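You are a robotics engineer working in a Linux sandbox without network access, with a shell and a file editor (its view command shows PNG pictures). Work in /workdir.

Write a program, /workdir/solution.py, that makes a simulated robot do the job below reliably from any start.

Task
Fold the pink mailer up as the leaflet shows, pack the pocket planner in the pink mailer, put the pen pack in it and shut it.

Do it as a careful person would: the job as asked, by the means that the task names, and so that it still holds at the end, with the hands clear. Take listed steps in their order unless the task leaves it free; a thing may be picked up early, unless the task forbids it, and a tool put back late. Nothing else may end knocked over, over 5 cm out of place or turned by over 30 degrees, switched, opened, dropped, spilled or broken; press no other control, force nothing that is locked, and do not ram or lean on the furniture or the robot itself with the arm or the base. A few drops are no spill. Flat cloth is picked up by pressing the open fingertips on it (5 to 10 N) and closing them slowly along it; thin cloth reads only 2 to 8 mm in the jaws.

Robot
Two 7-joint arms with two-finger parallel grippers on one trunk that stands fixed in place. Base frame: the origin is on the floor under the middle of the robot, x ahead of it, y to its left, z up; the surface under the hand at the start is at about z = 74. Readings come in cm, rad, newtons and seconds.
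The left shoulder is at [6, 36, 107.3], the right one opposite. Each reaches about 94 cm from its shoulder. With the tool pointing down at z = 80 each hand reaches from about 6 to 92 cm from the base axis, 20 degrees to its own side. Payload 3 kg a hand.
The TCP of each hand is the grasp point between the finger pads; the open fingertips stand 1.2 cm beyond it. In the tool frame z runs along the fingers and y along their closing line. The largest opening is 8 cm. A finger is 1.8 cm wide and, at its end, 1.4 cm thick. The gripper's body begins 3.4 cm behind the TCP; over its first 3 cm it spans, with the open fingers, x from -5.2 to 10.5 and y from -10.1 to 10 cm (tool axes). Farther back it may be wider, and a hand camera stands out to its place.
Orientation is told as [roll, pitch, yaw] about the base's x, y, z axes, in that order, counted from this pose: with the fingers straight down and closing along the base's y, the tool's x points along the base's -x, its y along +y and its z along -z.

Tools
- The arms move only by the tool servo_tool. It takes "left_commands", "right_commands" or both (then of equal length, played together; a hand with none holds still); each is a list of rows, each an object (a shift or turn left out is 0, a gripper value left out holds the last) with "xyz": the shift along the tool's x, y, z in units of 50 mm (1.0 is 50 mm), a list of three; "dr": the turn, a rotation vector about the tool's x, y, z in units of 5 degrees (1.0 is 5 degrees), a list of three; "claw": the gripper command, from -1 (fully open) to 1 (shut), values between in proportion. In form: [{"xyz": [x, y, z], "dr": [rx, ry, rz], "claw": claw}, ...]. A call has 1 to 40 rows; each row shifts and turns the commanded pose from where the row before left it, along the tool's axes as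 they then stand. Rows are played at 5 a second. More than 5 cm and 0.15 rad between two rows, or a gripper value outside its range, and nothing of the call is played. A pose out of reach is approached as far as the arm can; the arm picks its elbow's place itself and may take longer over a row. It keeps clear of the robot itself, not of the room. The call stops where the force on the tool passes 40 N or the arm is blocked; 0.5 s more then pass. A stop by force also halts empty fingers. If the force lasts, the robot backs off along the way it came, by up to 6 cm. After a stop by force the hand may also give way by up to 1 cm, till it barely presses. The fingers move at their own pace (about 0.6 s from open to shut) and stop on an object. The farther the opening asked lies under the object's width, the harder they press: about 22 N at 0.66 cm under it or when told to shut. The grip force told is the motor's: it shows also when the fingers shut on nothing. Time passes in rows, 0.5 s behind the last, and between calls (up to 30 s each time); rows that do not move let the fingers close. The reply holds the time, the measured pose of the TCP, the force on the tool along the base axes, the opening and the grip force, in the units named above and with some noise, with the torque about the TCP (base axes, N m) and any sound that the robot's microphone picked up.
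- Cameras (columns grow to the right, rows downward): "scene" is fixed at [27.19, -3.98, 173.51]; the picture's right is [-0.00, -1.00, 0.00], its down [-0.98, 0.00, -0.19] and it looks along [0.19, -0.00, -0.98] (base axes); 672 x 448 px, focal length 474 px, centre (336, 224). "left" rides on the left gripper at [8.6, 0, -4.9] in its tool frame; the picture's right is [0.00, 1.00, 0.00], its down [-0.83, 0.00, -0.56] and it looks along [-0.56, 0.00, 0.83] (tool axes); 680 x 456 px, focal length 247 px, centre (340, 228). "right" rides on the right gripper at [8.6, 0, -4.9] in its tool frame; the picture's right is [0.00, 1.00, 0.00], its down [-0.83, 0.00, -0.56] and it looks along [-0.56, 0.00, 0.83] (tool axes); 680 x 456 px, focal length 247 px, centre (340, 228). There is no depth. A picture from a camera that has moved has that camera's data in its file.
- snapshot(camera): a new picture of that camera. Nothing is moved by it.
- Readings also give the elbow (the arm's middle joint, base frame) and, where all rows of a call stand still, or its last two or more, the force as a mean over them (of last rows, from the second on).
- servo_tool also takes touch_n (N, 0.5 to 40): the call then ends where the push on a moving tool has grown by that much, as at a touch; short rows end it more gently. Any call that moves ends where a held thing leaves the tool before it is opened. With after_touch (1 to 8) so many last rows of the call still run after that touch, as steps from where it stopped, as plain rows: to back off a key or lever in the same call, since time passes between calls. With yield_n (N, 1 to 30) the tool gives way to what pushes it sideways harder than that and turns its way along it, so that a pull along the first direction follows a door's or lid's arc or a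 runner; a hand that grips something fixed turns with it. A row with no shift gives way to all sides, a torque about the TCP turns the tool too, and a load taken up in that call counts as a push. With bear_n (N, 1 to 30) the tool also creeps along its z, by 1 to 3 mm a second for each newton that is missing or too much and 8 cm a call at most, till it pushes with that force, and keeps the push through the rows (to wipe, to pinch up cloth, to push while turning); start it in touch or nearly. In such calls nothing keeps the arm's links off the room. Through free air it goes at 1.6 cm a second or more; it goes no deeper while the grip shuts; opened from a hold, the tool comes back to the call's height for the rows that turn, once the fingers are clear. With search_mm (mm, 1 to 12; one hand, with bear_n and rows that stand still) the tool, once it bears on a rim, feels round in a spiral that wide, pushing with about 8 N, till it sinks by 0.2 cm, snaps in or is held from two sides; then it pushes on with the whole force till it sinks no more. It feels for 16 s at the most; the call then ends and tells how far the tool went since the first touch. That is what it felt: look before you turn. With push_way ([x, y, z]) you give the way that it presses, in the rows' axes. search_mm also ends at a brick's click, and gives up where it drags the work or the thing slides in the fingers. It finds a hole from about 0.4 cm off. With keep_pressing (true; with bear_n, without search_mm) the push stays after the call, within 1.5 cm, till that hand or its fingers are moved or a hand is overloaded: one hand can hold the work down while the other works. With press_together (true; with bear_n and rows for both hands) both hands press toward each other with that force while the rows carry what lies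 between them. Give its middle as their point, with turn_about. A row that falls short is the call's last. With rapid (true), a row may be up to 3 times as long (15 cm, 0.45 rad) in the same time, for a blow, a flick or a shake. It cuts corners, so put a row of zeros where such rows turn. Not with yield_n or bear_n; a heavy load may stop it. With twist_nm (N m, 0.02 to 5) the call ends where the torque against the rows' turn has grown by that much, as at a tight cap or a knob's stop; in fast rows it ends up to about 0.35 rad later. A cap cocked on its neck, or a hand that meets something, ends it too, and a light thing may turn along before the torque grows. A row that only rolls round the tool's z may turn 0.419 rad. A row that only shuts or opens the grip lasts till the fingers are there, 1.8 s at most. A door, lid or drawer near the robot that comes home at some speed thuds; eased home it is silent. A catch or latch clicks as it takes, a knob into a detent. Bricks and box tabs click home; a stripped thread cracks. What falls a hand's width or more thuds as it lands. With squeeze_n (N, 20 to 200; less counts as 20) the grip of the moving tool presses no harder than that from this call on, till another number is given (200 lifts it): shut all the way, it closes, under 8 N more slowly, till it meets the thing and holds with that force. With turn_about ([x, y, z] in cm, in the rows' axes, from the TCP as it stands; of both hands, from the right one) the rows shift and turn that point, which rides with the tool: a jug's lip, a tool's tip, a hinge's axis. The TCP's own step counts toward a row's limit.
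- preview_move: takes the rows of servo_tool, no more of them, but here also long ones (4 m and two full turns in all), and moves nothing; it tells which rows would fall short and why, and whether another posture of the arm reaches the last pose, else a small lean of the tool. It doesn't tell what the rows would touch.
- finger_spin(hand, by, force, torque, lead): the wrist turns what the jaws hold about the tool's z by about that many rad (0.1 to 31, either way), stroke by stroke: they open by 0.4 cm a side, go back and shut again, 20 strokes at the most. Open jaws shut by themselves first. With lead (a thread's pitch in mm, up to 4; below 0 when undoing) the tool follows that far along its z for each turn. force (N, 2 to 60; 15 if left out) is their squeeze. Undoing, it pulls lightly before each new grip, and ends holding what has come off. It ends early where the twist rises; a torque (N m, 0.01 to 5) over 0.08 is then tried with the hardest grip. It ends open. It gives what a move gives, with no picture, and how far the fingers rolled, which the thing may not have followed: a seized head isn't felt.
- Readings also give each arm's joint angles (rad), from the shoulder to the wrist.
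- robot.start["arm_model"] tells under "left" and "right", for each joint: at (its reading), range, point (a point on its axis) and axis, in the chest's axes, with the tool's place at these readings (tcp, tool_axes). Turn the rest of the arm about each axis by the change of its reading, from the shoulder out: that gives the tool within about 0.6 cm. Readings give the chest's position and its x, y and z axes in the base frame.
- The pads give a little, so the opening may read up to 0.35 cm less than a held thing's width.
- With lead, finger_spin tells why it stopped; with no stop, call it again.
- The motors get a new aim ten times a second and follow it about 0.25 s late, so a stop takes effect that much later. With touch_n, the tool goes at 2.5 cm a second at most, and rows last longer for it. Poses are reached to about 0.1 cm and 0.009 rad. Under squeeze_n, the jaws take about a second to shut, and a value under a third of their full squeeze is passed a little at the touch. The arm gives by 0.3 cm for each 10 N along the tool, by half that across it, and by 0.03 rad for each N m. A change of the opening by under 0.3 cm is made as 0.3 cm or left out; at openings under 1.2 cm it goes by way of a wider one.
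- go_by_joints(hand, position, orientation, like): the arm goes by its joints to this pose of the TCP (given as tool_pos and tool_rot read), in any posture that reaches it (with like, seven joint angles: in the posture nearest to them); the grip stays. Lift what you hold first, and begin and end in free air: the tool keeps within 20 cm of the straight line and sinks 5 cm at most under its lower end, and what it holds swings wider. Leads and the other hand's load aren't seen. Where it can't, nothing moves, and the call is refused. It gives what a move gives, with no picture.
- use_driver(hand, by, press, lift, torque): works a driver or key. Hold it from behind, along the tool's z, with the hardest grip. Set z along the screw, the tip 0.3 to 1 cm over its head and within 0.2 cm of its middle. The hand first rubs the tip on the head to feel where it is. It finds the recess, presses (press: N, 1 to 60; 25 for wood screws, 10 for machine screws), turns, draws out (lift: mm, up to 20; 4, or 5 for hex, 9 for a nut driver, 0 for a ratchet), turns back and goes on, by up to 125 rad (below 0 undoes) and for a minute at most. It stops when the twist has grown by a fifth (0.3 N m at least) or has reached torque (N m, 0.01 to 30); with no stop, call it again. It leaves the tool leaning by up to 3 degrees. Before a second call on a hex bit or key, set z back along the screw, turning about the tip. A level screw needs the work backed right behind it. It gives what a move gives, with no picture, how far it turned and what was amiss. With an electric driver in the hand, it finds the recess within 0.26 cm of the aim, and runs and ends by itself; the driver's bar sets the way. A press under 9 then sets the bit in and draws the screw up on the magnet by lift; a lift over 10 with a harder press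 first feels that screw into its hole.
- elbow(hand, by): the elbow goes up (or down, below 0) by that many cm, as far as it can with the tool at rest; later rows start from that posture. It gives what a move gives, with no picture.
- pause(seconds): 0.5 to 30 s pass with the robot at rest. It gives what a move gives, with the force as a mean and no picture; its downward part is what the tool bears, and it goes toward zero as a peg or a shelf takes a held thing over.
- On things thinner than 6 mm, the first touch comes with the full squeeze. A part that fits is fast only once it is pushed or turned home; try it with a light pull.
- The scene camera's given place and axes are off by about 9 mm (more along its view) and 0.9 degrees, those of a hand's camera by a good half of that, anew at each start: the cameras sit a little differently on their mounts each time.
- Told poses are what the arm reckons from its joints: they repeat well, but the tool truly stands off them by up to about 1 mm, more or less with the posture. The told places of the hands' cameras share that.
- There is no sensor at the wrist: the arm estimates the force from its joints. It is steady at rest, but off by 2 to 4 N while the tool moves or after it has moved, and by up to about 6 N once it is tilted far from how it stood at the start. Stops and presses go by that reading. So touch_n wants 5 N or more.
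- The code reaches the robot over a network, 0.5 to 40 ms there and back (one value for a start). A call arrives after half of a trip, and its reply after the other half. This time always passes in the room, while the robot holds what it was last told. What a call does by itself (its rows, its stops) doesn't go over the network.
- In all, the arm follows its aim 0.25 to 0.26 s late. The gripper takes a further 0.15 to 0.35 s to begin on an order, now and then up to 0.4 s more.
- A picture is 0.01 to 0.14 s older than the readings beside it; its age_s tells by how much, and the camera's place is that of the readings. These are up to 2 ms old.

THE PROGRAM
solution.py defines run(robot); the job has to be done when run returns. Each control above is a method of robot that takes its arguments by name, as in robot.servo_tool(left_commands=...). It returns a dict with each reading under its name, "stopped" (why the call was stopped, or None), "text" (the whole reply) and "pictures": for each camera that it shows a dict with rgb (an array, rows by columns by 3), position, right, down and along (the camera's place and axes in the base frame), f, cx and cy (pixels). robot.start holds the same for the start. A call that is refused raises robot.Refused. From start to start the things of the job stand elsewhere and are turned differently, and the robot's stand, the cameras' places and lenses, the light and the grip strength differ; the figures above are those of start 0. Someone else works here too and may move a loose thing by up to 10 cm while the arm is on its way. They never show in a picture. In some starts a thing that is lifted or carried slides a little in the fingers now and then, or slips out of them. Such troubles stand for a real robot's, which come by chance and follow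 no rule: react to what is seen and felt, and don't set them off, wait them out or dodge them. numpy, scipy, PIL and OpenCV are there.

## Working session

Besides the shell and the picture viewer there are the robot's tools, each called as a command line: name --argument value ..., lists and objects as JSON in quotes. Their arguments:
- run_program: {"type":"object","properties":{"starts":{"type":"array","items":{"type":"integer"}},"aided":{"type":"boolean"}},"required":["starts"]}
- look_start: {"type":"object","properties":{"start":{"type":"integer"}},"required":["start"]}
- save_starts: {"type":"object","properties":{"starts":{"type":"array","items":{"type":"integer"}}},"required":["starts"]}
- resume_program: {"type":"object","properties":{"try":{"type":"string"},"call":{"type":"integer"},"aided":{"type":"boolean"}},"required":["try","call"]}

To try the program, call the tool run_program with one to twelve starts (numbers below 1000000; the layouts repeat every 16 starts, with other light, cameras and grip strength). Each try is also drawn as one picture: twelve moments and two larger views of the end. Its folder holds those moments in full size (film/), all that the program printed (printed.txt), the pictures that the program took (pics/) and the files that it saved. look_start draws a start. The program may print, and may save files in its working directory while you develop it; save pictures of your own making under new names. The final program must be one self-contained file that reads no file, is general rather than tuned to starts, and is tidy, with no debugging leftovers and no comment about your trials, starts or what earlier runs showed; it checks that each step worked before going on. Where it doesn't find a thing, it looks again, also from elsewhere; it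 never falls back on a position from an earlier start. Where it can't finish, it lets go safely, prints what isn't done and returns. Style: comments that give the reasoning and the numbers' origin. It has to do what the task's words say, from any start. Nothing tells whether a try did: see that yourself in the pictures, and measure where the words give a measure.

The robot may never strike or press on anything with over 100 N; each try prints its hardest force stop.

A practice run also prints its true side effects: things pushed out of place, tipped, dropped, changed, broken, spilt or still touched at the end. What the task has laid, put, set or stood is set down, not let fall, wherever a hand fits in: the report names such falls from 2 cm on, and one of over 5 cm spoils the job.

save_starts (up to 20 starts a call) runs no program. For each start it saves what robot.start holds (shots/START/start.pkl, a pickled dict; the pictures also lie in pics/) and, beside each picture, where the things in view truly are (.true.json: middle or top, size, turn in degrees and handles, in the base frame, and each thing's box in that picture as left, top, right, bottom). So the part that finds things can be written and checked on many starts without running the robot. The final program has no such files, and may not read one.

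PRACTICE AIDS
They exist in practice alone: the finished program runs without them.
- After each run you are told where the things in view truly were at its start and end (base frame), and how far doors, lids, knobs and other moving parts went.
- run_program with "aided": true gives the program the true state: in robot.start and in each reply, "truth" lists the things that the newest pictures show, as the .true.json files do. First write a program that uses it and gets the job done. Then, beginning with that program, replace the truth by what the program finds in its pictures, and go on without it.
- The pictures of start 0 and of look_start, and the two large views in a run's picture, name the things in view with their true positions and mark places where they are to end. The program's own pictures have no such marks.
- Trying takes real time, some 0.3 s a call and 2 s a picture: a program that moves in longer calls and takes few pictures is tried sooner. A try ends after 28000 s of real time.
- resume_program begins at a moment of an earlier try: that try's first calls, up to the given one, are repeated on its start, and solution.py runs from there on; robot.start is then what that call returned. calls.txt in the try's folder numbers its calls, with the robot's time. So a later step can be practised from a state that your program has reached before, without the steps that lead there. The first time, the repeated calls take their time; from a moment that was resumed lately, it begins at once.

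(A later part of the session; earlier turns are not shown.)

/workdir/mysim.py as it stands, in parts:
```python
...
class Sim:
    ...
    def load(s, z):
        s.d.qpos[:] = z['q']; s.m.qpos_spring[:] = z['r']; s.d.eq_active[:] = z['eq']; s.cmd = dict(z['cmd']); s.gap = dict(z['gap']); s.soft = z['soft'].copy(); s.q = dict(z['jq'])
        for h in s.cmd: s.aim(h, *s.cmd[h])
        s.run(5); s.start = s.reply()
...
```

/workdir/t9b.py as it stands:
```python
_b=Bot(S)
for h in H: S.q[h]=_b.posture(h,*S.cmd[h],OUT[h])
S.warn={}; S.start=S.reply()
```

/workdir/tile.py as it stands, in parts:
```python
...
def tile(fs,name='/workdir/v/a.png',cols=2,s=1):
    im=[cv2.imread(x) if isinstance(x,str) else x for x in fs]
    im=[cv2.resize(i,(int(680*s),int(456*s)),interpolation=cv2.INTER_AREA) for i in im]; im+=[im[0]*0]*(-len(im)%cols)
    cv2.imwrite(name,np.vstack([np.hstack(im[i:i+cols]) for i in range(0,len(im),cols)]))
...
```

```bash
cd /workdir; cat t9.py mysim.py; cat kin.py | head -60; cat tile.py last.sh
```

```text
import mysim,sys
for f in ('lib','st1','st2','st3','st4',sys.argv[1]): exec(open(f+'.py').read())
C0,Y0=globals().get('SITE0',((55,15),97)); F=Frame((*C0,74),Rz(Y0))
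A={'front wall':90,'back wall':89}
for n in ('left','right'): A.update({n+' front ear':90,n+' back ear':90,n+' outer wall':90,n+' wall top':90,n+' inner wall':90})
IT={'pocket planner':((54.4,-24.8,74.86),(10,5.6,1.7),-108,.05),'pen pack':((63.6,-28.1,74.86),(11,4.2,1.7),-113,.03)}
if len(sys.argv)>2 and sys.argv[2]=='x': IT={'pocket planner':(F.pt((0,.4,1.16)),(10,5.6,1.7),Y0,.05),'pen pack':(F.pt((0,.6,2.88)),(11,4.2,1.7),Y0,.03)}
stiff=list(A); A.update(globals().get('A0',{}))
S=mysim.Sim(c=C0,yaw=Y0,ang=A,items=IT,latch=False,muf=float(__import__('os').environ.get('MU',1)),stiff=stiff,hands=globals().get('HANDS',lambda F:{'left':grip(F.mirror(-1),.27),'right':F((-16,0,14),ori(-90),3)})(F))
exec(open('t9b.py').read())
run(S)
pickle.dump(S.log,open('v/log.pkl','wb'))
if len(sys.argv)>3: S.sheet(eval(sys.argv[3]),views=eval(sys.argv[4]) if len(sys.argv)>4 else ((-40,25),))
"""Own rough stand-in (floating hands, hinged blank) for planning; calibrated from practice runs."""
import numpy as np, mujoco, cv2
from scipy.spatial.transform import Rotation as Rot
from scipy.spatial import ConvexHull
import kin
import os; ALL = os.environ.get('ALL')
R0 = np.diag([-1., 1., -1.]); T = .29
def mir(p): return [(-x, y) for x, y in p]
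def sym(p): return p + mir(p)[::-1]
ear = lambda s: [(8.48, s*5.65), (13.02, s*5.65), (13.42, s*6.05), (13.42, s*9.37), (11.02, s*10.8), (8.48, s*10.97)]
PAN = {'floor': (None, (0, 0), None, sym([(8.82, -5.4), (8.82, 5.4)]), 0),
  'front wall': ('floor', (0, -5.4), (-1, 0), sym([(8.48, -5.4), (8.48, -11.15)]), 17),
  'back wall': ('floor', (0, 5.4), (1, 0), sym([(8.48, 5.4), (8.48, 11.3)]), 17),
  'lid': ('back wall', (0, 11.3), (1, 0), sym([(7.67, 11.3), (7.67, 21.78)]), 15.3),
  'tuck flap': ('lid', (0, 21.78), (1, 0), sym([(7.25, 21.78), (7.25, 24.9), (7, 26), (6.2, 26.8), (5.1, 27.08)]), 14.5)}
for s, n in ((1, 'right'), (-1, 'left')):
    m = (lambda p: p) if s > 0 else mir
    PAN[n + ' front ear'] = ('front wall', (s*8.48, -8.4), (0, -s), m(ear(-1)), 5.4)
    PAN[n + ' back ear'] = ('back wall', (s*8.48, 8.4), (0, -s), m(ear(1)), 5.4)
    PAN[n + ' outer wall'] = ('floor', (s*8.82, 0), (0, -s), m([(8.82, -5.49), (14.72, -5.49), (14.72, 5.49), (8.82, 5.49)]), 10.8)
    PAN[n + ' wall top'] = (n + ' outer wall', (s*14.72, 0), (0, -s), m([(14.72, -5.03), (15.39, -5.03), (15.39, 5.03), (14.72, 5.03)]), 10)
    PAN[n + ' inner wall'] = (n + ' wall top', (s*15.39, 0), (0, -s), m([(15.39, -5.03), (21.07, -4.77), (21.07, 4.77), (15.39, 5.03)]), 10)
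    PAN[n + ' lid wing'] = ('lid', (s*7.67, 16.4), (0, -s), m([(7.67, 11.6), (8.8, 11.87), (9.7, 12.41), (10.6, 13.32), (12.68, 15.95), (12.68, 19.4), (7.67, 21.13)]), 9.6)
def box(x0, x1, y0, y1, h0, h1): return [(x, y, 1.23 - h) for x in (x0, x1) for y in (y0, y1) for h in (h0, h1)]
def cyl(r, h0, h1): return [(r*np.cos(a), r*np.sin(a), 1.23 - h) for a in np.arange(12)*np.pi/6 for h in (h0, h1)]
cube = (np.array([(x, y, z) for x in (-1.4, 1.4) for y in (-1.4, 1.4) for z in (-1.4, 1.4)]) @ Rot.from_euler('y', -34, degrees=True).as_matrix().T + (9.4, 0, -6.1)).tolist()
HAND = {'body': box(-1.9, 1.9, -9.3, 9.3, 4.6, 4.7) + box(-2.1, 2.1, -10.2, 10.2, 5.6, 11) + box(-3.15, 3.15, -3, 3, 12.5, 13.8), 'box': box(-5.2, -2, -1.8, 1.8, 5.7, 9.4), 'cam': cube,
        'rod': box(8, 8.8, -.5, .5, 7.8, 8.6) + box(2.5, 3.3, -.5, .5, 10.8, 11.6), 'wrist': cyl(4.6, 13.8, 30)}
FING = {'tip': box(-.9, .9, 0, 1.4, 0, 1.9), 'mid': box(-.9, .9, .3, 1.4, 1.6, 1.9) + box(-1.05, 1.05, 1.2, 2.65, 3.15, 5)}
def s_(v): return ' '.join('%.6f' % x for x in np.ravel(v))
class Refused(Exception): pass
class Sim:
    Refused = Refused
    def __init__(s, c=(54, 8), yaw=0, ang={}, mu=.35, muf=1., k=.2, items=None, latch=True, hands={}, stiff=()):
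        s.mesh = {}; assets = []; s.k = k; s.latch = latch
        def geom(name, v, extra):
            v = np.array(v, float); s.mesh[name] = v
            assets.append(f'<mesh name="{name}" vertex="{s_(v/100)}"/>')
            return f'<geom name="{name}" type="mesh" mesh="{name}" {extra}/>'
        def body(n):
            par, pv, ax, poly, L = PAN[n]
            v = [(x - pv[0], y - pv[1], z) for x, y in poly for z in (-T/2, T/2)]
            if par is None: x = f'<body name="{n}" gravcomp=".9" pos="{c[0]/100} {c[1]/100} {.74 + T/200}" euler="0 0 {yaw}"><freejoint name="floor"/>'
            else:
                pp = PAN[par][1]; kk = k*L/17*(200 if n in stiff and 'wall' in n and n[:4] in('left','righ') else 20 if n in stiff else 1)
                lim = '-30 100' if 'top' in n or 'inner' in n else '-150 178'
                x = f'<body name="{n}" gravcomp=".9" pos="{(pv[0]-pp[0])/100} {(pv[1]-pp[1])/100} 0"><joint name="{n}" axis="{ax[0]} {ax[1]} 0" stiffness="{kk}" damping="{kk*.08}" armature="1e-4" range="{lim}"/>'
            return x + geom(n, v, f'density="1700" friction="{mu}"') + ''.join(body(q) for q in PAN if PAN[q][0] == n) + '</body>'
        x = body('floor'); act = ''
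        for h in ('left', 'right'):
            x += f'<body name="{h}" gravcomp="1"><inertial pos="0 0 0" mass="2" diaginertia=".02 .02 .02"/>' + ''.join(f'<joint name="{h}{i}" type="slide" axis="{s_(np.eye(3)[i])}" stiffness="{(4500,4500,2600)[i]}" damping="250"/>' for i in range(3))
            x += f'<joint name="{h}b" type="ball" stiffness="33" damping="2"/>' + ''.join(geom(f'{h}:{n}', v, 'friction=".5"') for n, v in HAND.items())
            for sg in (1, -1):
                x += f'<body name="{h}f{sg}" gravcomp="1"><inertial pos="0 0 0" mass=".1" diaginertia="1e-4 1e-4 1e-4"/><joint name="{h}f{sg}" type="slide" axis="0 {sg} 0" range="0 .04" damping="150" armature=".5"/>'
                x += ''.join(geom(f'{h}:{n}{sg}', np.array(v)*(1, sg, 1), f'friction="{muf} .01" condim="4" priority="{int(muf < .3)}"') for n, v in FING.items()) + '</body>'
                act += f'<position name="{h}f{sg}" joint="{h}f{sg}" kp="6600" forcerange="-22 22"/>'
            x += '</body>'
        s.items = items or {}
        for n, (p, sz, yw, ms) in s.items.items():
            x += f'<body name="{n}" pos="{s_(np.array(p)/100)}" euler="0 0 {yw}"><freejoint name="{n}"/>' + geom(n, [(a*sz[0]/2, b*sz[1]/2, d*sz[2]/2) for a in (-1, 1) for b in (-1, 1) for d in (-1, 1)], f'mass="{ms}" friction="{mu}"') + '</body>'
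        eq = ''.join(f'<joint joint1="{h}f1" joint2="{h}f-1" solref=".005 1"/>' for h in ('left', 'right'))
        eq += ''.join(f'<connect name="{n}" body1="{n} inner wall" body2="floor" anchor="{sg*.059} 0 0" active="false" solref=".01 1"/>' for sg, n in ((1, 'right'), (-1, 'left')))
        ex = ''.join(f'<exclude body1="{h}f1" body2="{h}f-1"/>' for h in ('left', 'right')) + ''.join(f'<exclude body1="{n} inner wall" body2="{n} outer wall"/>' for n in ('left', 'right'))
        ex += ''.join(f'<exclude body1="{a}" body2="{c_}"/>' for a in list(stiff) + ['floor'] for c_ in stiff if a != c_)
        xml = f'''<mujoco><option timestep=".002" integrator="implicitfast" cone="elliptic" impratio="10" noslip_iterations="3"><flag multiccd="enable"/></option><default><geom solref=".005 1" solimp=".97 .995 .001"/></default><asset>{"".join(assets)}</asset>
        <worldbody><geom name="table" type="plane" size="2 2 .1" pos="0 0 .74" friction="{mu}"/>{x}</worldbody><actuator>{act}</actuator><equality>{eq}</equality><contact>{ex}</contact></mujoco>'''
        s.m = m = mujoco.MjModel.from_xml_string(xml); s.d = d = mujoco.MjData(m)
        for sg, n in ((1, 'right'), (-1, 'left')): m.eq_data[m.equality(n).id, 3:6] = (sg*.0815, 0, 0)
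        s.J = [n for n in PAN if n != 'floor']; s.qa = np.array([m.joint(n).qposadr[0] for n in s.J]); s.soft = np.ones(len(s.J))
        for n, a in ang.items():
            a, r = a if isinstance(a, tuple) else (a, a)
            i = m.joint(n).qposadr[0]; d.qpos[i] = np.radians(a); m.qpos_spring[i] = np.radians(r)
        s.cmd = {'left': (np.array([55., 30, 105]), R0), 'right': (np.array([55., -25, 105]), R0)}; s.gap = {'left': 8., 'right': 8.}
        s.log = []; s.touch = {}; s.fmax = 0; s.arm = {h: kin.Arm(h) for h in s.cmd}; s.q = {h: s.arm[h].q0 for h in s.cmd}; s.warn = {}
        for h in s.cmd: s.place(h, *s.cmd[h], 8)
        for h, (p, R, g) in hands.items(): s.place(h, p, R, g); s.gap[h] = 0 if g < .5 else g; s.aim(h, p, R); s.q[h] = kin.reach(s.arm[h], h, p, R)
        s.run(20); s.start = s.reply()
    def place(s, h, p, R, gap):
        s.cmd[h] = (p, R); s.gap[h] = gap; s.aim(h, p, R); i = s.m.joint(h + '0').qposadr[0]
        s.d.qpos[i:i+7] = s.m.qpos_spring[i:i+7]; s.d.qpos[i+7:i+9] = gap/200; mujoco.mj_forward(s.m, s.d)
    def aim(s, h, p, R):
        i = s.m.joint(h + '0').qposadr[0]; s.m.qpos_spring[i:i+3] = p/100; s.m.qpos_spring[i+3:i+7] = Rot.from_matrix(R).as_quat(scalar_first=True)
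        for sg in (1, -1): s.d.actuator(f'{h}f{sg}').ctrl = (s.gap[h] - (.7 if s.gap[h] < .05 else 0))/200
    def run(s, n):
        m, d = s.m, s.d
        for _ in range(n):
            mujoco.mj_step(m, d, 10)
            q = np.degrees(d.qpos[s.qa]); r = np.degrees(m.qpos_spring[s.qa]); e = np.maximum(15, 8 + .43*abs(q))
            s.soft += np.where(abs(q - r) > .97*e*s.soft, (.82 - s.soft)*.02/5, 0); e *= s.soft
            m.qpos_spring[s.qa] = np.radians(np.clip(r, q - e, q + e))
            if s.latch:
                for sg, nm in ((1, 'right'), (-1, 'left')):
                    b = d.body(nm + ' inner wall'); f = d.body('floor')
                    p = f.xmat.reshape(3, 3).T @ (b.xpos + b.xmat.reshape(3, 3) @ (sg*.059, 0, 0) - f.xpos)*100
                    if abs(p[0] - sg*8.15) < .25 and abs(p[2]) < .3 and not d.eq_active[m.equality(nm).id]: d.eq_active[m.equality(nm).id] = 1; print('CLICK', nm)
            if round(d.time/.02) % 5 == 0:
                f6 = np.zeros(6)
                for i in range(d.ncon):
                    g = sorted(m.geom(x).name for x in d.contact[i].geom)
                    if ':' in g[0] + g[1] and 'tip' not in g[0] + g[1] or (':' in g[0] and ':' in g[1]) or (ALL and ('lid' in g[0] + g[1] or 'tuck' in g[0] + g[1])):
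                        mujoco.mj_contactForce(m, d, i, f6); k = g[0] + '|' + g[1]; s.touch[k] = max(s.touch.get(k, 0), round(float(f6[0]), 1))
    def ghost(s):
        K = {}
        def worst(k, v): s.warn[k] = min(s.warn.get(k, 99), round(float(v), 1))
        for h in s.cmd:
            s.q[h], e = s.arm[h].ik(*s.cmd[h], s.q[h]); K[h] = s.arm[h].fk(s.q[h])
            if e > .003: worst(h + ' unreached', -e*30)
            m = np.minimum(s.q[h] - s.arm[h].lim[:, 0], s.arm[h].lim[:, 1] - s.q[h])
            if m.min() < .1: worst('%s j%d' % (h, m.argmin() + 1), m.min())
        a, hh, t = kin.clearance(K['left'], K['right'])
        if K['right'][2][3][1] < -41: worst('elbow', K['right'][2][3][1])
        P = []
        for n in ('lid', 'tuck flap', 'left lid wing', 'right lid wing'):
            v = s.mesh[n][::2]; v = np.vstack([np.linspace(a_, c_, 8) for a_, c_ in zip(v, np.roll(v, 1, 0))]); bd = s.d.body(n)
            P.append(v @ bd.xmat.reshape(3, 3).T + bd.xpos*100)
        for h in s.cmd:
            c_, r_ = kin.balls(K[h], 1 if h == 'right' else -1); c_, r_ = c_[5:], r_[5:]; dm = (kin.cdist(c_, np.vstack(P)) - r_[:, None]).min()
            if dm < 2: worst(h + ' arm-lid', dm)
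        if a < 2.5: worst('arms', a)
        if hh < 2: worst('hands', hh)
        if t < 2: worst('arm-table', t)
    def force(s, h):
        i = s.m.joint(h + '0').qposadr[0]; j = s.m.joint(h + '0').dofadr[0]
        return (s.d.qpos[i:i+3] - s.m.qpos_spring[i:i+3])*(4500, 4500, 2600) + 250*s.d.qvel[j:j+3]
    def pose(s, h): b = s.d.body(h); return b.xpos*100, b.xmat.reshape(3, 3).copy()
    def reply(s, stopped=None):
        d = s.d; r = {'stopped': stopped, 'text': '', 'time_s': d.time, 'pictures': {}}
        for h in s.cmd:
            p, R = s.pose(h)
            r.update({h + '_tool_pos': list(p), h + '_tool_rot': list(Rot.from_matrix(R @ R0).as_euler('xyz')), h + '_wrist_force': list(s.force(h)), h + '_mean force': list(s.force(h)), h + '_finger_gap': float(d.joint(h + 'f1').qpos[0] + d.joint(h + 'f-1').qpos[0])*100, h + '_joint angles': list(s.q[h]), h + '_elbow': list(s.arm[h].fk(s.q[h])[2][3]), h + '_grip_force': abs(float(d.actuator(h + 'f1').force[0]))})
        t = [{'name': 'pink mailer ' + n, 'now': float(np.degrees(d.qpos[a]))} for n, a in zip(s.J, s.qa)]
        for n in ['floor'] + list(s.items):
            p, R = s.pose(n); t.append({'name': 'pink mailer' if n == 'floor' else n, 'centre': list(p), 'yaw': float(np.degrees(np.arctan2(R[1, 0], R[0, 0]))), 'tilt': round(float(np.degrees(np.arccos(min(1, R[2, 2])))))})
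        r['truth'] = t
        if s.touch: r['text'] = 'touch ' + str(s.touch).replace(':', ' ').replace("'", ''); s.touch = {}
        if s.warn: r['text'] += ' WARN ' + str(s.warn).replace(':', '').replace("'", ''); s.warn = {}
        s.log.append(d.qpos.copy())
        return r
    def servo_tool(s, left_commands=None, right_commands=None, touch_n=None, **kw):
        C = {h: c for h, c in (('left', left_commands), ('right', right_commands)) if c}; f0 = {h: s.force(h) for h in C}
        for i in range(len(next(iter(C.values())))):
            st = {h: s.cmd[h] for h in C}
            n = 10 if touch_n is None else max(10, int(max(np.linalg.norm(C[h][i].get('xyz', [0]))*5 for h in C)/2.5*50))
            for j in range(1, n + 1):
                for h in C:
                    row = C[h][i]; p, R = st[h]
                    if 'claw' in row: s.gap[h] = (1 - row['claw'])*4
                    s.cmd[h] = (p + R @ np.array(row.get('xyz', [0, 0, 0]))*5*j/n, R @ Rot.from_rotvec(np.radians(row.get('dr', [0, 0, 0]))*5*j/n).as_matrix()); s.aim(h, *s.cmd[h])
                s.run(1)
                for h in s.cmd:
                    f = np.linalg.norm(s.force(h))
                    if f > 40 or (touch_n and h in C and np.linalg.norm(s.force(h) - f0[h]) > touch_n):
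                        for g in (C if f <= 40 else [h]): s.cmd[g] = s.pose(g); s.aim(g, *s.cmd[g])
                        s.run(25); return s.reply('%s force in row %d (%s)' % ('limit' if f > 40 else 'touch', i + 1, h))
            s.ghost()
        s.run(25); return s.reply()
    def pause(s, seconds): s.run(int(seconds*50)); return s.reply()
    def snapshot(s, camera): return {'pictures': {camera: {}}, 'truth': s.reply()['truth']}
    def save(s): return dict(q=s.d.qpos.copy(), r=s.m.qpos_spring.copy(), eq=s.d.eq_active.copy(), cmd=dict(s.cmd), gap=dict(s.gap), soft=s.soft.copy(), jq=dict(s.q))
    def load(s, z):
        s.d.qpos[:] = z['q']; s.m.qpos_spring[:] = z['r']; s.d.eq_active[:] = z['eq']; s.cmd = dict(z['cmd']); s.gap = dict(z['gap']); s.soft = z['soft'].copy(); s.q = dict(z['jq'])
        for h in s.cmd: s.aim(h, *s.cmd[h])
        s.run(5); s.start = s.reply()
    def draw(s, q=None, az=-60, el=25, sc=9, size=(400, 300), look=(0, 2, 8), frame=None):
        d = mujoco.MjData(s.m); d.qpos[:] = s.d.qpos if q is None else q; mujoco.mj_kinematics(s.m, d)
        f = d.body('floor'); F = f.xmat.reshape(3, 3); Y = Rot.from_euler('z', np.arctan2(F[1, 0], F[0, 0])).as_matrix(); o = f.xpos*100*(1, 1, 0) + (0, 0, 74) + Y @ look
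        a, e = np.radians([az, el]); w = Y @ (np.cos(a)*np.cos(e), np.sin(a)*np.cos(e), np.sin(e)); u = Y @ (-np.sin(a), np.cos(a), 0); M = np.array([u, -np.cross(w, u), w])
        im = np.full((size[1], size[0], 3), 235, np.uint8); zb = np.full(size[::-1], -1e9); X, Yy = np.meshgrid(np.arange(size[0]), np.arange(size[1]))
        for n, v in s.mesh.items():
            b = d.body(s.m.geom(n).bodyid[0]); P = (v @ b.xmat.reshape(3, 3).T + b.xpos*100 - o) @ M.T*sc + (size[0]/2, size[1]/2, 0)
            col = np.array((230, 170, 120) if n.startswith('left:') else (130, 210, 130) if n.startswith('right:') else (60, 200, 220) if n in s.items else (170 + 5*(len(n) % 7), 120 + 9*(len(n) % 7), 245))*(.55 if 'tip' in n else 1)
            hull = ConvexHull(P)
            for tri, eq in zip(hull.simplices, hull.equations):
                if eq[2] < .02: continue
                mk = np.zeros(zb.shape, np.uint8); cv2.fillConvexPoly(mk, np.round(P[tri, :2]*8).astype(np.int32), 1, shift=3); ii = np.nonzero(mk)
                z = np.clip(-(eq[0]*X[ii] + eq[1]*Yy[ii] + eq[3])/eq[2], P[tri, 2].min(), P[tri, 2].max()); k = z > zb[ii]; ii = (ii[0][k], ii[1][k]); zb[ii] = z[k]
                im[ii] = col*(.5 + .5*abs(eq[:3] @ (.4, -.5, .77)))
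        ed = (abs(np.diff(zb, axis=0, prepend=zb[:1])) > 8) | (abs(np.diff(zb, axis=1, prepend=zb[:, :1])) > 8); im[ed] = im[ed]//2
        return im
    def sheet(s, idx, name='v/a.png', views=((-60, 25),), cols=4, **kw):
        ims = [cv2.putText(s.draw(s.log[i], az, el, **kw), str(i), (5, 15), 0, .5, (0, 0, 0)) for i in idx for az, el in views]
        ims += [ims[0]*0]*(-len(ims) % cols)
        cv2.imwrite(name, np.vstack([np.hstack(ims[i:i+cols]) for i in range(0, len(ims), cols)]))
Sim.elbow=kin._elbow
def _gbj(s, hand, position, orientation, like):
    A = s.arm[hand]; p, R = np.array(position), Rot.from_euler('xyz', orientation).as_matrix() @ R0
    q1, e = A.ik(p, R, np.array(like)); q0 = s.q[hand].copy()
    if e > .003: s.warn['gbj unreached'] = round(e*30, 1)
    n = int(max(abs(q1 - q0))/.02) + 5
    for t in np.linspace(0, 1, n):
        s.q[hand] = q0 + (q1 - q0)*t; s.cmd[hand] = A.fk(s.q[hand])[:2]; s.aim(hand, *s.cmd[hand]); s.run(2)
        if int(t*n) % 5 == 0: s.ghost()
    s.cmd[hand] = (p, R); s.aim(hand, p, R); s.run(15)
    return s.reply()
Sim.go_by_joints=_gbj
Sim.elbow=kin._elbow2
import numpy as np, pickle
from scipy.spatial.transform import Rotation as Rot
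_M = pickle.load(open('/workdir/shots/1/start.pkl','rb'))['arm_model']
def _rot(a,t):
    K=np.array([[0,-a[2],a[1]],[a[2],0,-a[0]],[-a[1],a[0],0]]); return np.eye(3)+np.sin(t)*K+(1-np.cos(t))*K@K
class Arm:
    def __init__(s,h):
        m=_M[h]; s.q0=np.array(m['at']); s.lim=np.array(m["range"]); s.lim[3,0]=.55; s.P=np.array(m['point'])+(0,0,107.3); s.A=np.array(m['axis']); s.A/=np.linalg.norm(s.A,axis=1)[:,None]
        s.t=np.array(m['tcp'])+(0,0,107.3); s.R=np.array(m['tool_axes']).T; u,_,v=np.linalg.svd(s.R); s.R=u@v
    def fk(s,q):
        R=np.eye(3); t=np.zeros(3); P=[];A=[]
        for i in range(7):
            P.append(R@s.P[i]+t); A.append(R@s.A[i]); r=_rot(s.A[i],q[i]-s.q0[i]); t=t+R@(s.P[i]-r@s.P[i]); R=R@r
        return R@s.t+t,R@s.R,np.array(P),np.array(A)
    def ik(s,p,R,q=None,n=60):
        q=(s.q0 if q is None else q).copy()
        for _ in range(n):
            t,Rc,P,A=s.fk(q); e=np.r_[(p-t)/30,Rot.from_matrix(R@Rc.T).as_rotvec()]
            if np.abs(e).max()<2e-4: break
            J=np.vstack([np.cross(A,t-P).T/30,A.T]); free=np.ones(7)
            for k in range(3):
                Jf=J*free; dq=Jf.T@np.linalg.solve(Jf@Jf.T+1e-4*np.eye(6),e); bad=((q>=s.lim[:,1]-1e-6)&(dq>0))|((q<=s.lim[:,0]+1e-6)&(dq<0))
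                if not bad.any(): break
                free[bad]=0
            q=np.clip(q+dq*min(1,.25/max(1e-9,np.abs(dq).max())),*s.lim.T)
        return q,np.abs(e).max()
from scipy.spatial.distance import cdist
def balls(K,side):
    p,R,P,A=K; z=R[:,2]; a=p-20.7*z; u=(P[3]-P[5])/39.3; n=A[5]*side
    T=[(p-(h-1.23)*z,4.4) for h in (17,19,22,25,27)]+[((a+P[5])/2,4.4),(P[5],4.8)]
    T+=[(P[5]+n*k,4.6) for k in (4,8.4)]+[(P[5]+n*9.5+u*k,3.3) for k in (5,10)]+[(P[5]+n*7+u*15,3.5)]+[(P[5]+u*k,5.5) for k in (21,26,32,39)]
    return np.array([t[0] for t in T]),np.array([t[1] for t in T])
def _grid(x,y,h): return [(a,b,1.23-c) for a in x for b in y for c in h]
HP=np.array(_grid((-2,2),np.linspace(-10,10,11),(5,8,11))+_grid((-5.2,),(-1.8,1.8),(5.7,7.5,9.4))+_grid((8,10.8),(-1.4,1.4),(5.9,8.7))+_grid((4,6),(0,),(9,11))+_grid((-1,1),(-3,0,3),(0,2.5))+_grid((-3.2,3.2),(-3.2,3.2),(13,)))
def clearance(KL,KR):
    (cl,rl),(cr,rr)=balls(KL,-1),balls(KR,1); hl,hr=HP@KL[1].T+KL[0],HP@KR[1].T+KR[0]
    return min((cdist(cl,cr)-rl[:,None]-rr).min(),(cdist(hl,cr)-rr).min(),(cdist(hr,cl)-rl).min()),cdist(hl,hr).min(),min((cl[:,2]-rl).min(),(cr[:,2]-rr).min())-74
R0 = np.diag([-1., 1., -1.])
class Ghost:
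    """kinematics only"""
    def __init__(s,c=(52,22),yaw=180,ang={}):
        s.arm={h:Arm(h) for h in ('left','right')}; s.q={h:a.q0 for h,a in s.arm.items()}; s.cmd={h:a.fk(a.q0)[:2] for h,a in s.arm.items()}
        s.truth=[{'name':'pink mailer','centre':[*c,74.1],'yaw':yaw,'tilt':0}]+[{'name':'pink mailer '+k,'now':v} for k,v in ang.items()]; s.w={}; s.start=s.reply()
    def reply(s):
        r={'stopped':None,'text':'','truth':s.truth,'pictures':{'left':0,'right':0}}
        for h,(p,R) in s.cmd.items(): r.update({h+'_tool_pos':list(p),h+'_tool_rot':list(Rot.from_matrix(R@R0).as_euler('xyz')),h+'_wrist_force':[0,0,0],h+'_finger_gap':.3,h+'_grip_force':20,h+'_joint angles':list(s.q[h]),h+'_elbow':list(s.arm[h].fk(s.q[h])[2][3]),'time_s':0})
        return r
    def worst(s,k,v): s.w[k]=min(s.w.get(k,99),round(float(v),1))
    def servo_tool(s,left_commands=None,right_commands=None,**kw):
        C={h:c for h,c in (('left',left_commands),('right',right_commands)) if c}; n=len(next(iter(C.values())))
        for i in range(n):
            for h in C:
                p,R=s.cmd[h]; row=C[h][i]; s.cmd[h]=(p+R@np.array(row.get('xyz',[0,0,0]))*5,R@Rot.from_rotvec(np.radians(row.get('dr',[0,0,0]))*5).as_matrix())
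            if i%2 and i<n-1: continue
            K={}
            for h in s.cmd:
                s.q[h],e=s.arm[h].ik(*s.cmd[h],s.q[h],20); K[h]=s.arm[h].fk(s.q[h])
                if e>.003: s.worst(h[0]+'!',-e*30)
                m=np.minimum(s.q[h]-s.arm[h].lim[:,0],s.arm[h].lim[:,1]-s.q[h])
                if m.min()<.25: s.worst(h[0]+str(m.argmin()+1),m.min())
import cv2,glob,numpy as np,sys
def tile(fs,name='/workdir/v/a.png',cols=2,s=1):
    im=[cv2.imread(x) if isinstance(x,str) else x for x in fs]
    im=[cv2.resize(i,(int(680*s),int(456*s)),interpolation=cv2.INTER_AREA) for i in im]; im+=[im[0]*0]*(-len(im)%cols)
    cv2.imwrite(name,np.vstack([np.hstack(im[i:i+cols]) for i in range(0,len(im),cols)]))
if __name__=='__main__':
    d=sorted(glob.glob('/workdir/runs/%s*'%sys.argv[1]))[-1]; f=sorted(glob.glob(d+'/pics/*.png'),key=lambda x:int(x.split('/')[-1].split('_')[0]))
    f=eval(sys.argv[2]); print([x.split('/')[-1] for x in f]); tile(f,cols=int(sys.argv[3]) if len(sys.argv)>3 else 2,s=float(sys.argv[4]) if len(sys.argv)>4 else 1)
#!/bin/bash
cd /workdir; d=$(ls -d runs/* | sort -V | tail -1); echo $d; cat $d/printed.txt
```

View /workdir/start0/pics/000_scene.png

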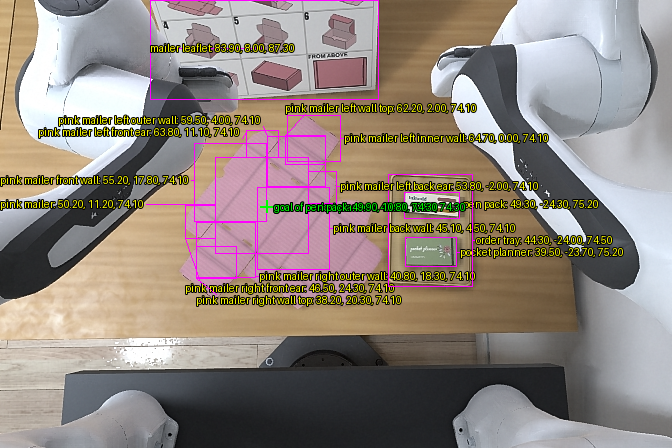

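```bash
cd /workdir; cat > /tmp/l.py <<'E'
import json,glob,pickle,numpy as np
for i in range(16):
    T={}
    for c in ('left','right','scene'):
        for t in json.load(open(f'shots/{i}/pics/000_{c}.true.json'))['things']: T[t['name']]=t
    s=pickle.load(open(f'shots/{i}/start.pkl','rb'))
    f=lambda n:'%s %s %4d'%(n[-7:],np.round(T[n]['centre'][:2]).astype(int),T[n]['yaw']) if n in T else n+' ?'
    print(i,f('pink mailer'),f('order tray'),f('mailer leaflet'),np.round(T['mailer leaflet']['size']),np.round(s['left_tool_pos']),np.round(s['right_tool_pos']),[n for n in T if not n.startswith('pink') and n not in('order tray','mailer leaflet','pen pack','pocket planner') and 'goal' not in n])
print(T['mailer leaflet'],T['order tray'],T['pen pack']); print(s.keys()); print({k:v for k,v in s['pictures']['left'].items() if k!='rgb'})
E
python /tmp/l.py; python - <<'E'
import sys; sys.path.insert(0,'/workdir')
from tile import tile
tile([f'/workdir/shots/{i}/pics/000_scene.png' for i in range(16)],cols=4,s=.6)
E
```

```text
0  mailer [50 11]  143 er tray [ 44 -24]  -93 leaflet [84  8]  -87 [42. 19. 26.] [ 57.  19. 105.] [ 58. -27. 108.] []Traceback (most recent call last):
  File "/tmp/l.py", line 8, in <module>
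    print(i,f('pink mailer'),f('order tray'),f('mailer leaflet'),np.round(T['mailer leaflet']['size']),np.round(s['left_tool_pos']),np.round(s['right_tool_pos']),[n for n in T if not n.startswith('pink') and n not in('order tray','mailer leaflet','pen pack','pocket planner') and 'goal' not in n])
                                                                          ~^^^^^^^^^^^^^^^^^^
KeyError: 'mailer leaflet'
```

View /workdir/v/a.png

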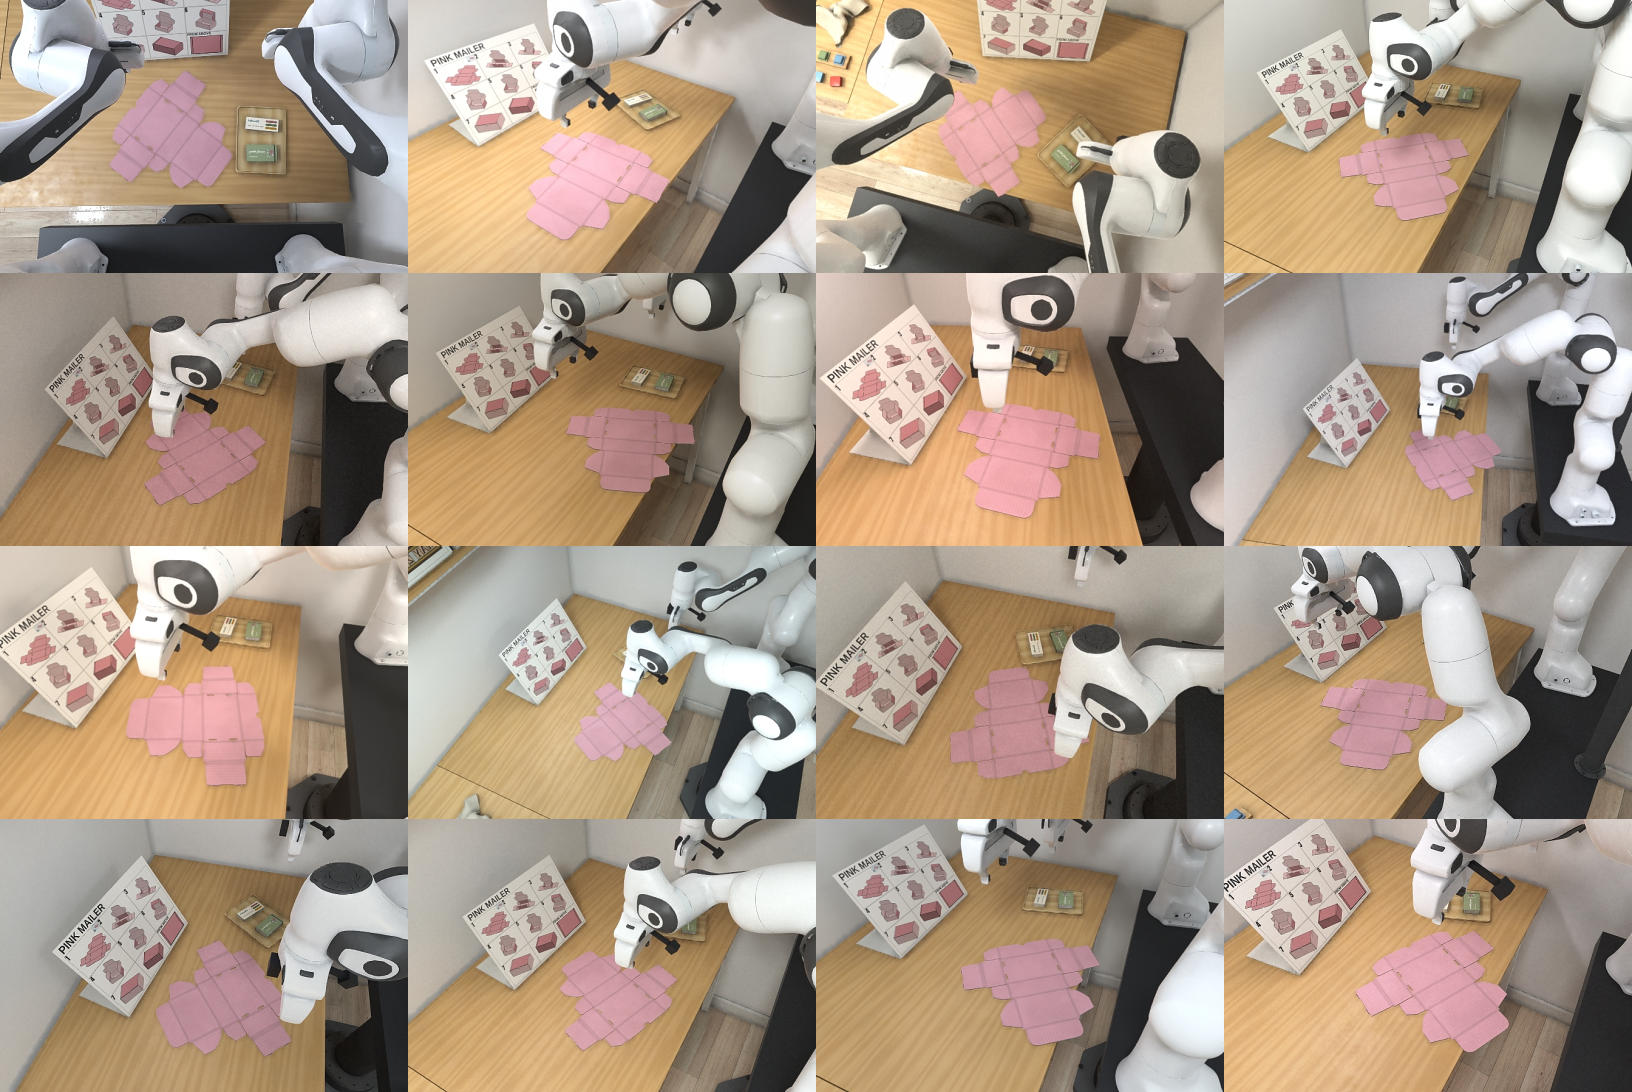

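```bash
cd /workdir; cat > /tmp/l.py <<'E'
import json,glob,pickle,numpy as np
for i in range(16):
    T={}
    for c in ('left','right','scene'):
        for t in json.load(open(f'shots/{i}/pics/000_{c}.true.json'))['things']: T[t['name'].replace('mailer leaflet','leaflet').replace('instruction ','').replace('folding ','')]=t
    s=pickle.load(open(f'shots/{i}/start.pkl','rb'))
    L=[n for n in T if not n.startswith('pink') and n not in('order tray','pen pack','pocket planner') and 'goal' not in n]
    f=lambda n:'%s %s %4d'%(n[-7:],np.round(T[n]['centre'][:2]).astype(int),T[n]['yaw']) if n in T else n+' ?'
    print(i,f('pink mailer'),f([n for n in T if 'tray' in n][0]),[f(n) for n in L if 'tray' not in n][:2],np.round(s['left_tool_pos']),np.round(s['right_tool_pos']))
print([T[n] for n in L][:2],T['pen pack']); print(s.keys()); print({k:v for k,v in s['pictures']['left'].items() if k!='rgb'})
E
python /tmp/l.py
```

```text
0  mailer [50 11]  143 er tray [ 44 -24]  -93 ['leaflet [84  8]  -87'] [ 57.  19. 105.] [ 58. -27. 108.]Traceback (most recent call last):
  File "/tmp/l.py", line 9, in <module>
    print(i,f('pink mailer'),f([n for n in T if 'tray' in n][0]),[f(n) for n in L if 'tray' not in n][:2],np.round(s['left_tool_pos']),np.round(s['right_tool_pos']))
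                               ~~~~~~~~~~~~~~~~~~~~~~~~~~~~~^^^
IndexError: list index out of range
```

```bash
cd /workdir; cat > /tmp/l.py <<'E'
import json,glob,pickle,numpy as np
for i in range(16):
    T={}
    for c in ('left','right','scene'):
        for t in json.load(open(f'shots/{i}/pics/000_{c}.true.json'))['things']: T[t['name']]=t
    s=pickle.load(open(f'shots/{i}/start.pkl','rb'))
    L=[n for n in T if not n.startswith('pink mailer ') and 'goal' not in n]
    f=lambda n:'%s %s %d'%(n[-7:],np.round(T[n]['centre'][:2]).astype(int),T[n]['yaw'])
    print(i,*[f(n) for n in L][:5],np.round(s['left_tool_pos']),np.round(s['right_tool_pos']))
print(T['pen pack']); print(s.keys()); print({k:v for k,v in s['pictures']['left'].items() if k!='rgb'})
E
python /tmp/l.py; grep -h -A12 '"mailer leaflet"' shots/0/pics/000_scene.true.json | head -30 | tr -d '\n ' | cut -c1-600
```

```text
0  mailer [50 11] 143 planner [ 40 -24] -91 en pack [ 49 -24] -96 leaflet [84  8] -87 er tray [ 44 -24] -93 [ 57.  19. 105.] [ 58. -27. 108.]
1  mailer [54  8] 6 planner [ 54 -25] -108 en pack [ 64 -28] -113 [ 53.  17. 100.] [ 51. -31. 107.]
2  mailer [44 10] -131 planner [ 46 -23] -120 en pack [ 54 -28] -125 er tray [ 50 -26] -122 [ 59.  20. 100.] [ 46. -30. 107.]
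3  mailer [61 18] 40 planner [ 56 -27] -76 en pack [ 65 -25] -81 er tray [ 60 -26] -78 [57. 31. 98.] [ 64. -20.  97.]
4  mailer [54 14] -131 planner [ 45 -31] -99 en pack [ 54 -33] -104 er tray [ 50 -32] -101 [ 60.  24. 103.] [ 49. -21.  98.]
5  mailer [49  6] 23 planner [ 50 -26] -81 en pack [ 60 -24] -86 er tray [ 55 -25] -83 leaflet [100  11] -86 [ 65.  20. 101.] [ 59. -34. 100.]
6  mailer [53 13] -13 planner [ 45 -28] -99 en pack [ 54 -30] -104 er tray [ 49 -29] -101 [ 60.  26. 100.] [ 50. -24. 100.]
7  mailer [57 20] 123 planner [ 56 -20] -97 en pack [ 66 -21] -102 er tray [ 61 -20] -99 [ 58.  31. 101.] [ 56. -24. 107.]
8  mailer [53  9] -74 planner [ 50 -33] -86 en pack [ 60 -33] -91 er tray [ 55 -33] -88 [ 64.  18. 101.] [ 60. -32. 101.]
9  mailer [54 14] -27 planner [ 59 -19] -111 en pack [ 68 -23] -116 er tray [ 63 -21] -113 [ 50.  20. 108.] [ 47. -21. 104.]
10  mailer [66  8] -154 planner [ 62 -34] -61 en pack [ 71 -30] -66 er tray [ 66 -32] -63 [52. 11. 98.] [ 58. -37. 104.]
11  mailer [50 11] 23 planner [ 41 -30] -106 en pack [ 51 -33] -111 er tray [ 46 -31] -108 leaflet [86 -6] -87 [ 68.  13. 103.] [ 50. -30. 100.]
12  mailer [60 10] -47 planner [ 54 -20] -122 en pack [ 62 -25] -127 er tray [ 58 -22] -124 [ 50.  22. 104.] [ 53. -32. 100.]
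13  mailer [61 17] -110 planner [ 56 -30] -71 en pack [ 65 -27] -76 er tray [ 61 -28] -73 [ 56.  19. 103.] [ 59. -26. 104.]
14  mailer [44 12] 36 planner [ 44 -28] -74 en pack [ 53 -25] -79 er tray [ 48 -26] -76 [ 52.  15. 107.] [ 48. -22.  99.]
15  mailer [58 -7] 64 planner [ 59 -40] -66 en pack [ 68 -36] -71 er tray [ 64 -38] -68 [ 49.   1. 108.] [ 43. -42. 102.]
{'name': 'pen pack', 'centre': [68.1, -35.9, 75.2], 'size': [11.0, 4.2, 1.7], 'yaw': -71.0, 'tilt': 0, 'foot_top_z': [74.4, 76.1], 'box': [358, 135, 372, 154]}
dict_keys(['stopped', 'text', 'time_s', 'left_tool_pos', 'left_tool_rot', 'left_wrist_force', 'left_torque', 'left_finger_gap', 'left_grip_force', 'left_joint angles', 'left_elbow', 'right_tool_pos', 'right_tool_rot', 'right_wrist_force', 'right_torque', 'right_finger_gap', 'right_grip_force', 'right_joint angles', 'right_elbow', 'chest position', 'chest axes', 'pictures', 'arm_model'])
{'position': array([ 39.97,   1.31, 112.99]), 'right': array([-2.3e-03,  1.0e+00, -3.0e-04]), 'down': array([0.8277, 0.0021, 0.5611]), 'along': array([ 0.5611,  0.001 , -0.8277]), 'f': 246.8, 'cx': 340.0, 'cy': 228.0, 'age_s': 0.078}
{"time_s":0.0,"things":[{"name":"pinkmailer","centre":[50.2,11.2,74.1],"size":[17.6,10.8,0.3],"yaw":143.0,"tilt":0,"foot_top_z":[74.0,74.3],"box":[215,157,308,253]},{"name":"pocketplanner","centre":[39.5,-23.7,75.2],"size":[10.0,5.6,1.7],"yaw":-91.0,"tilt":0,"foot_top_z":[74.4,76.1],"box":[405,237,456,266]},{"name":"pinkmailerinside","top":[49.9,10.8,74.3],"size":[13.2,8.1],"yaw":143.0},{"name":"penpack","centre":[49.3,-24.3,75.2],"size":[11.0,4.2,1.7],"yaw":-96.0,"tilt":0,"foot_top_z":[74.4,76.1],"box":[404,192,459,218]},{"name":"pinkmailerfrontwall","centre":[55.2,17.8,74.1],"moves":"turns",
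```

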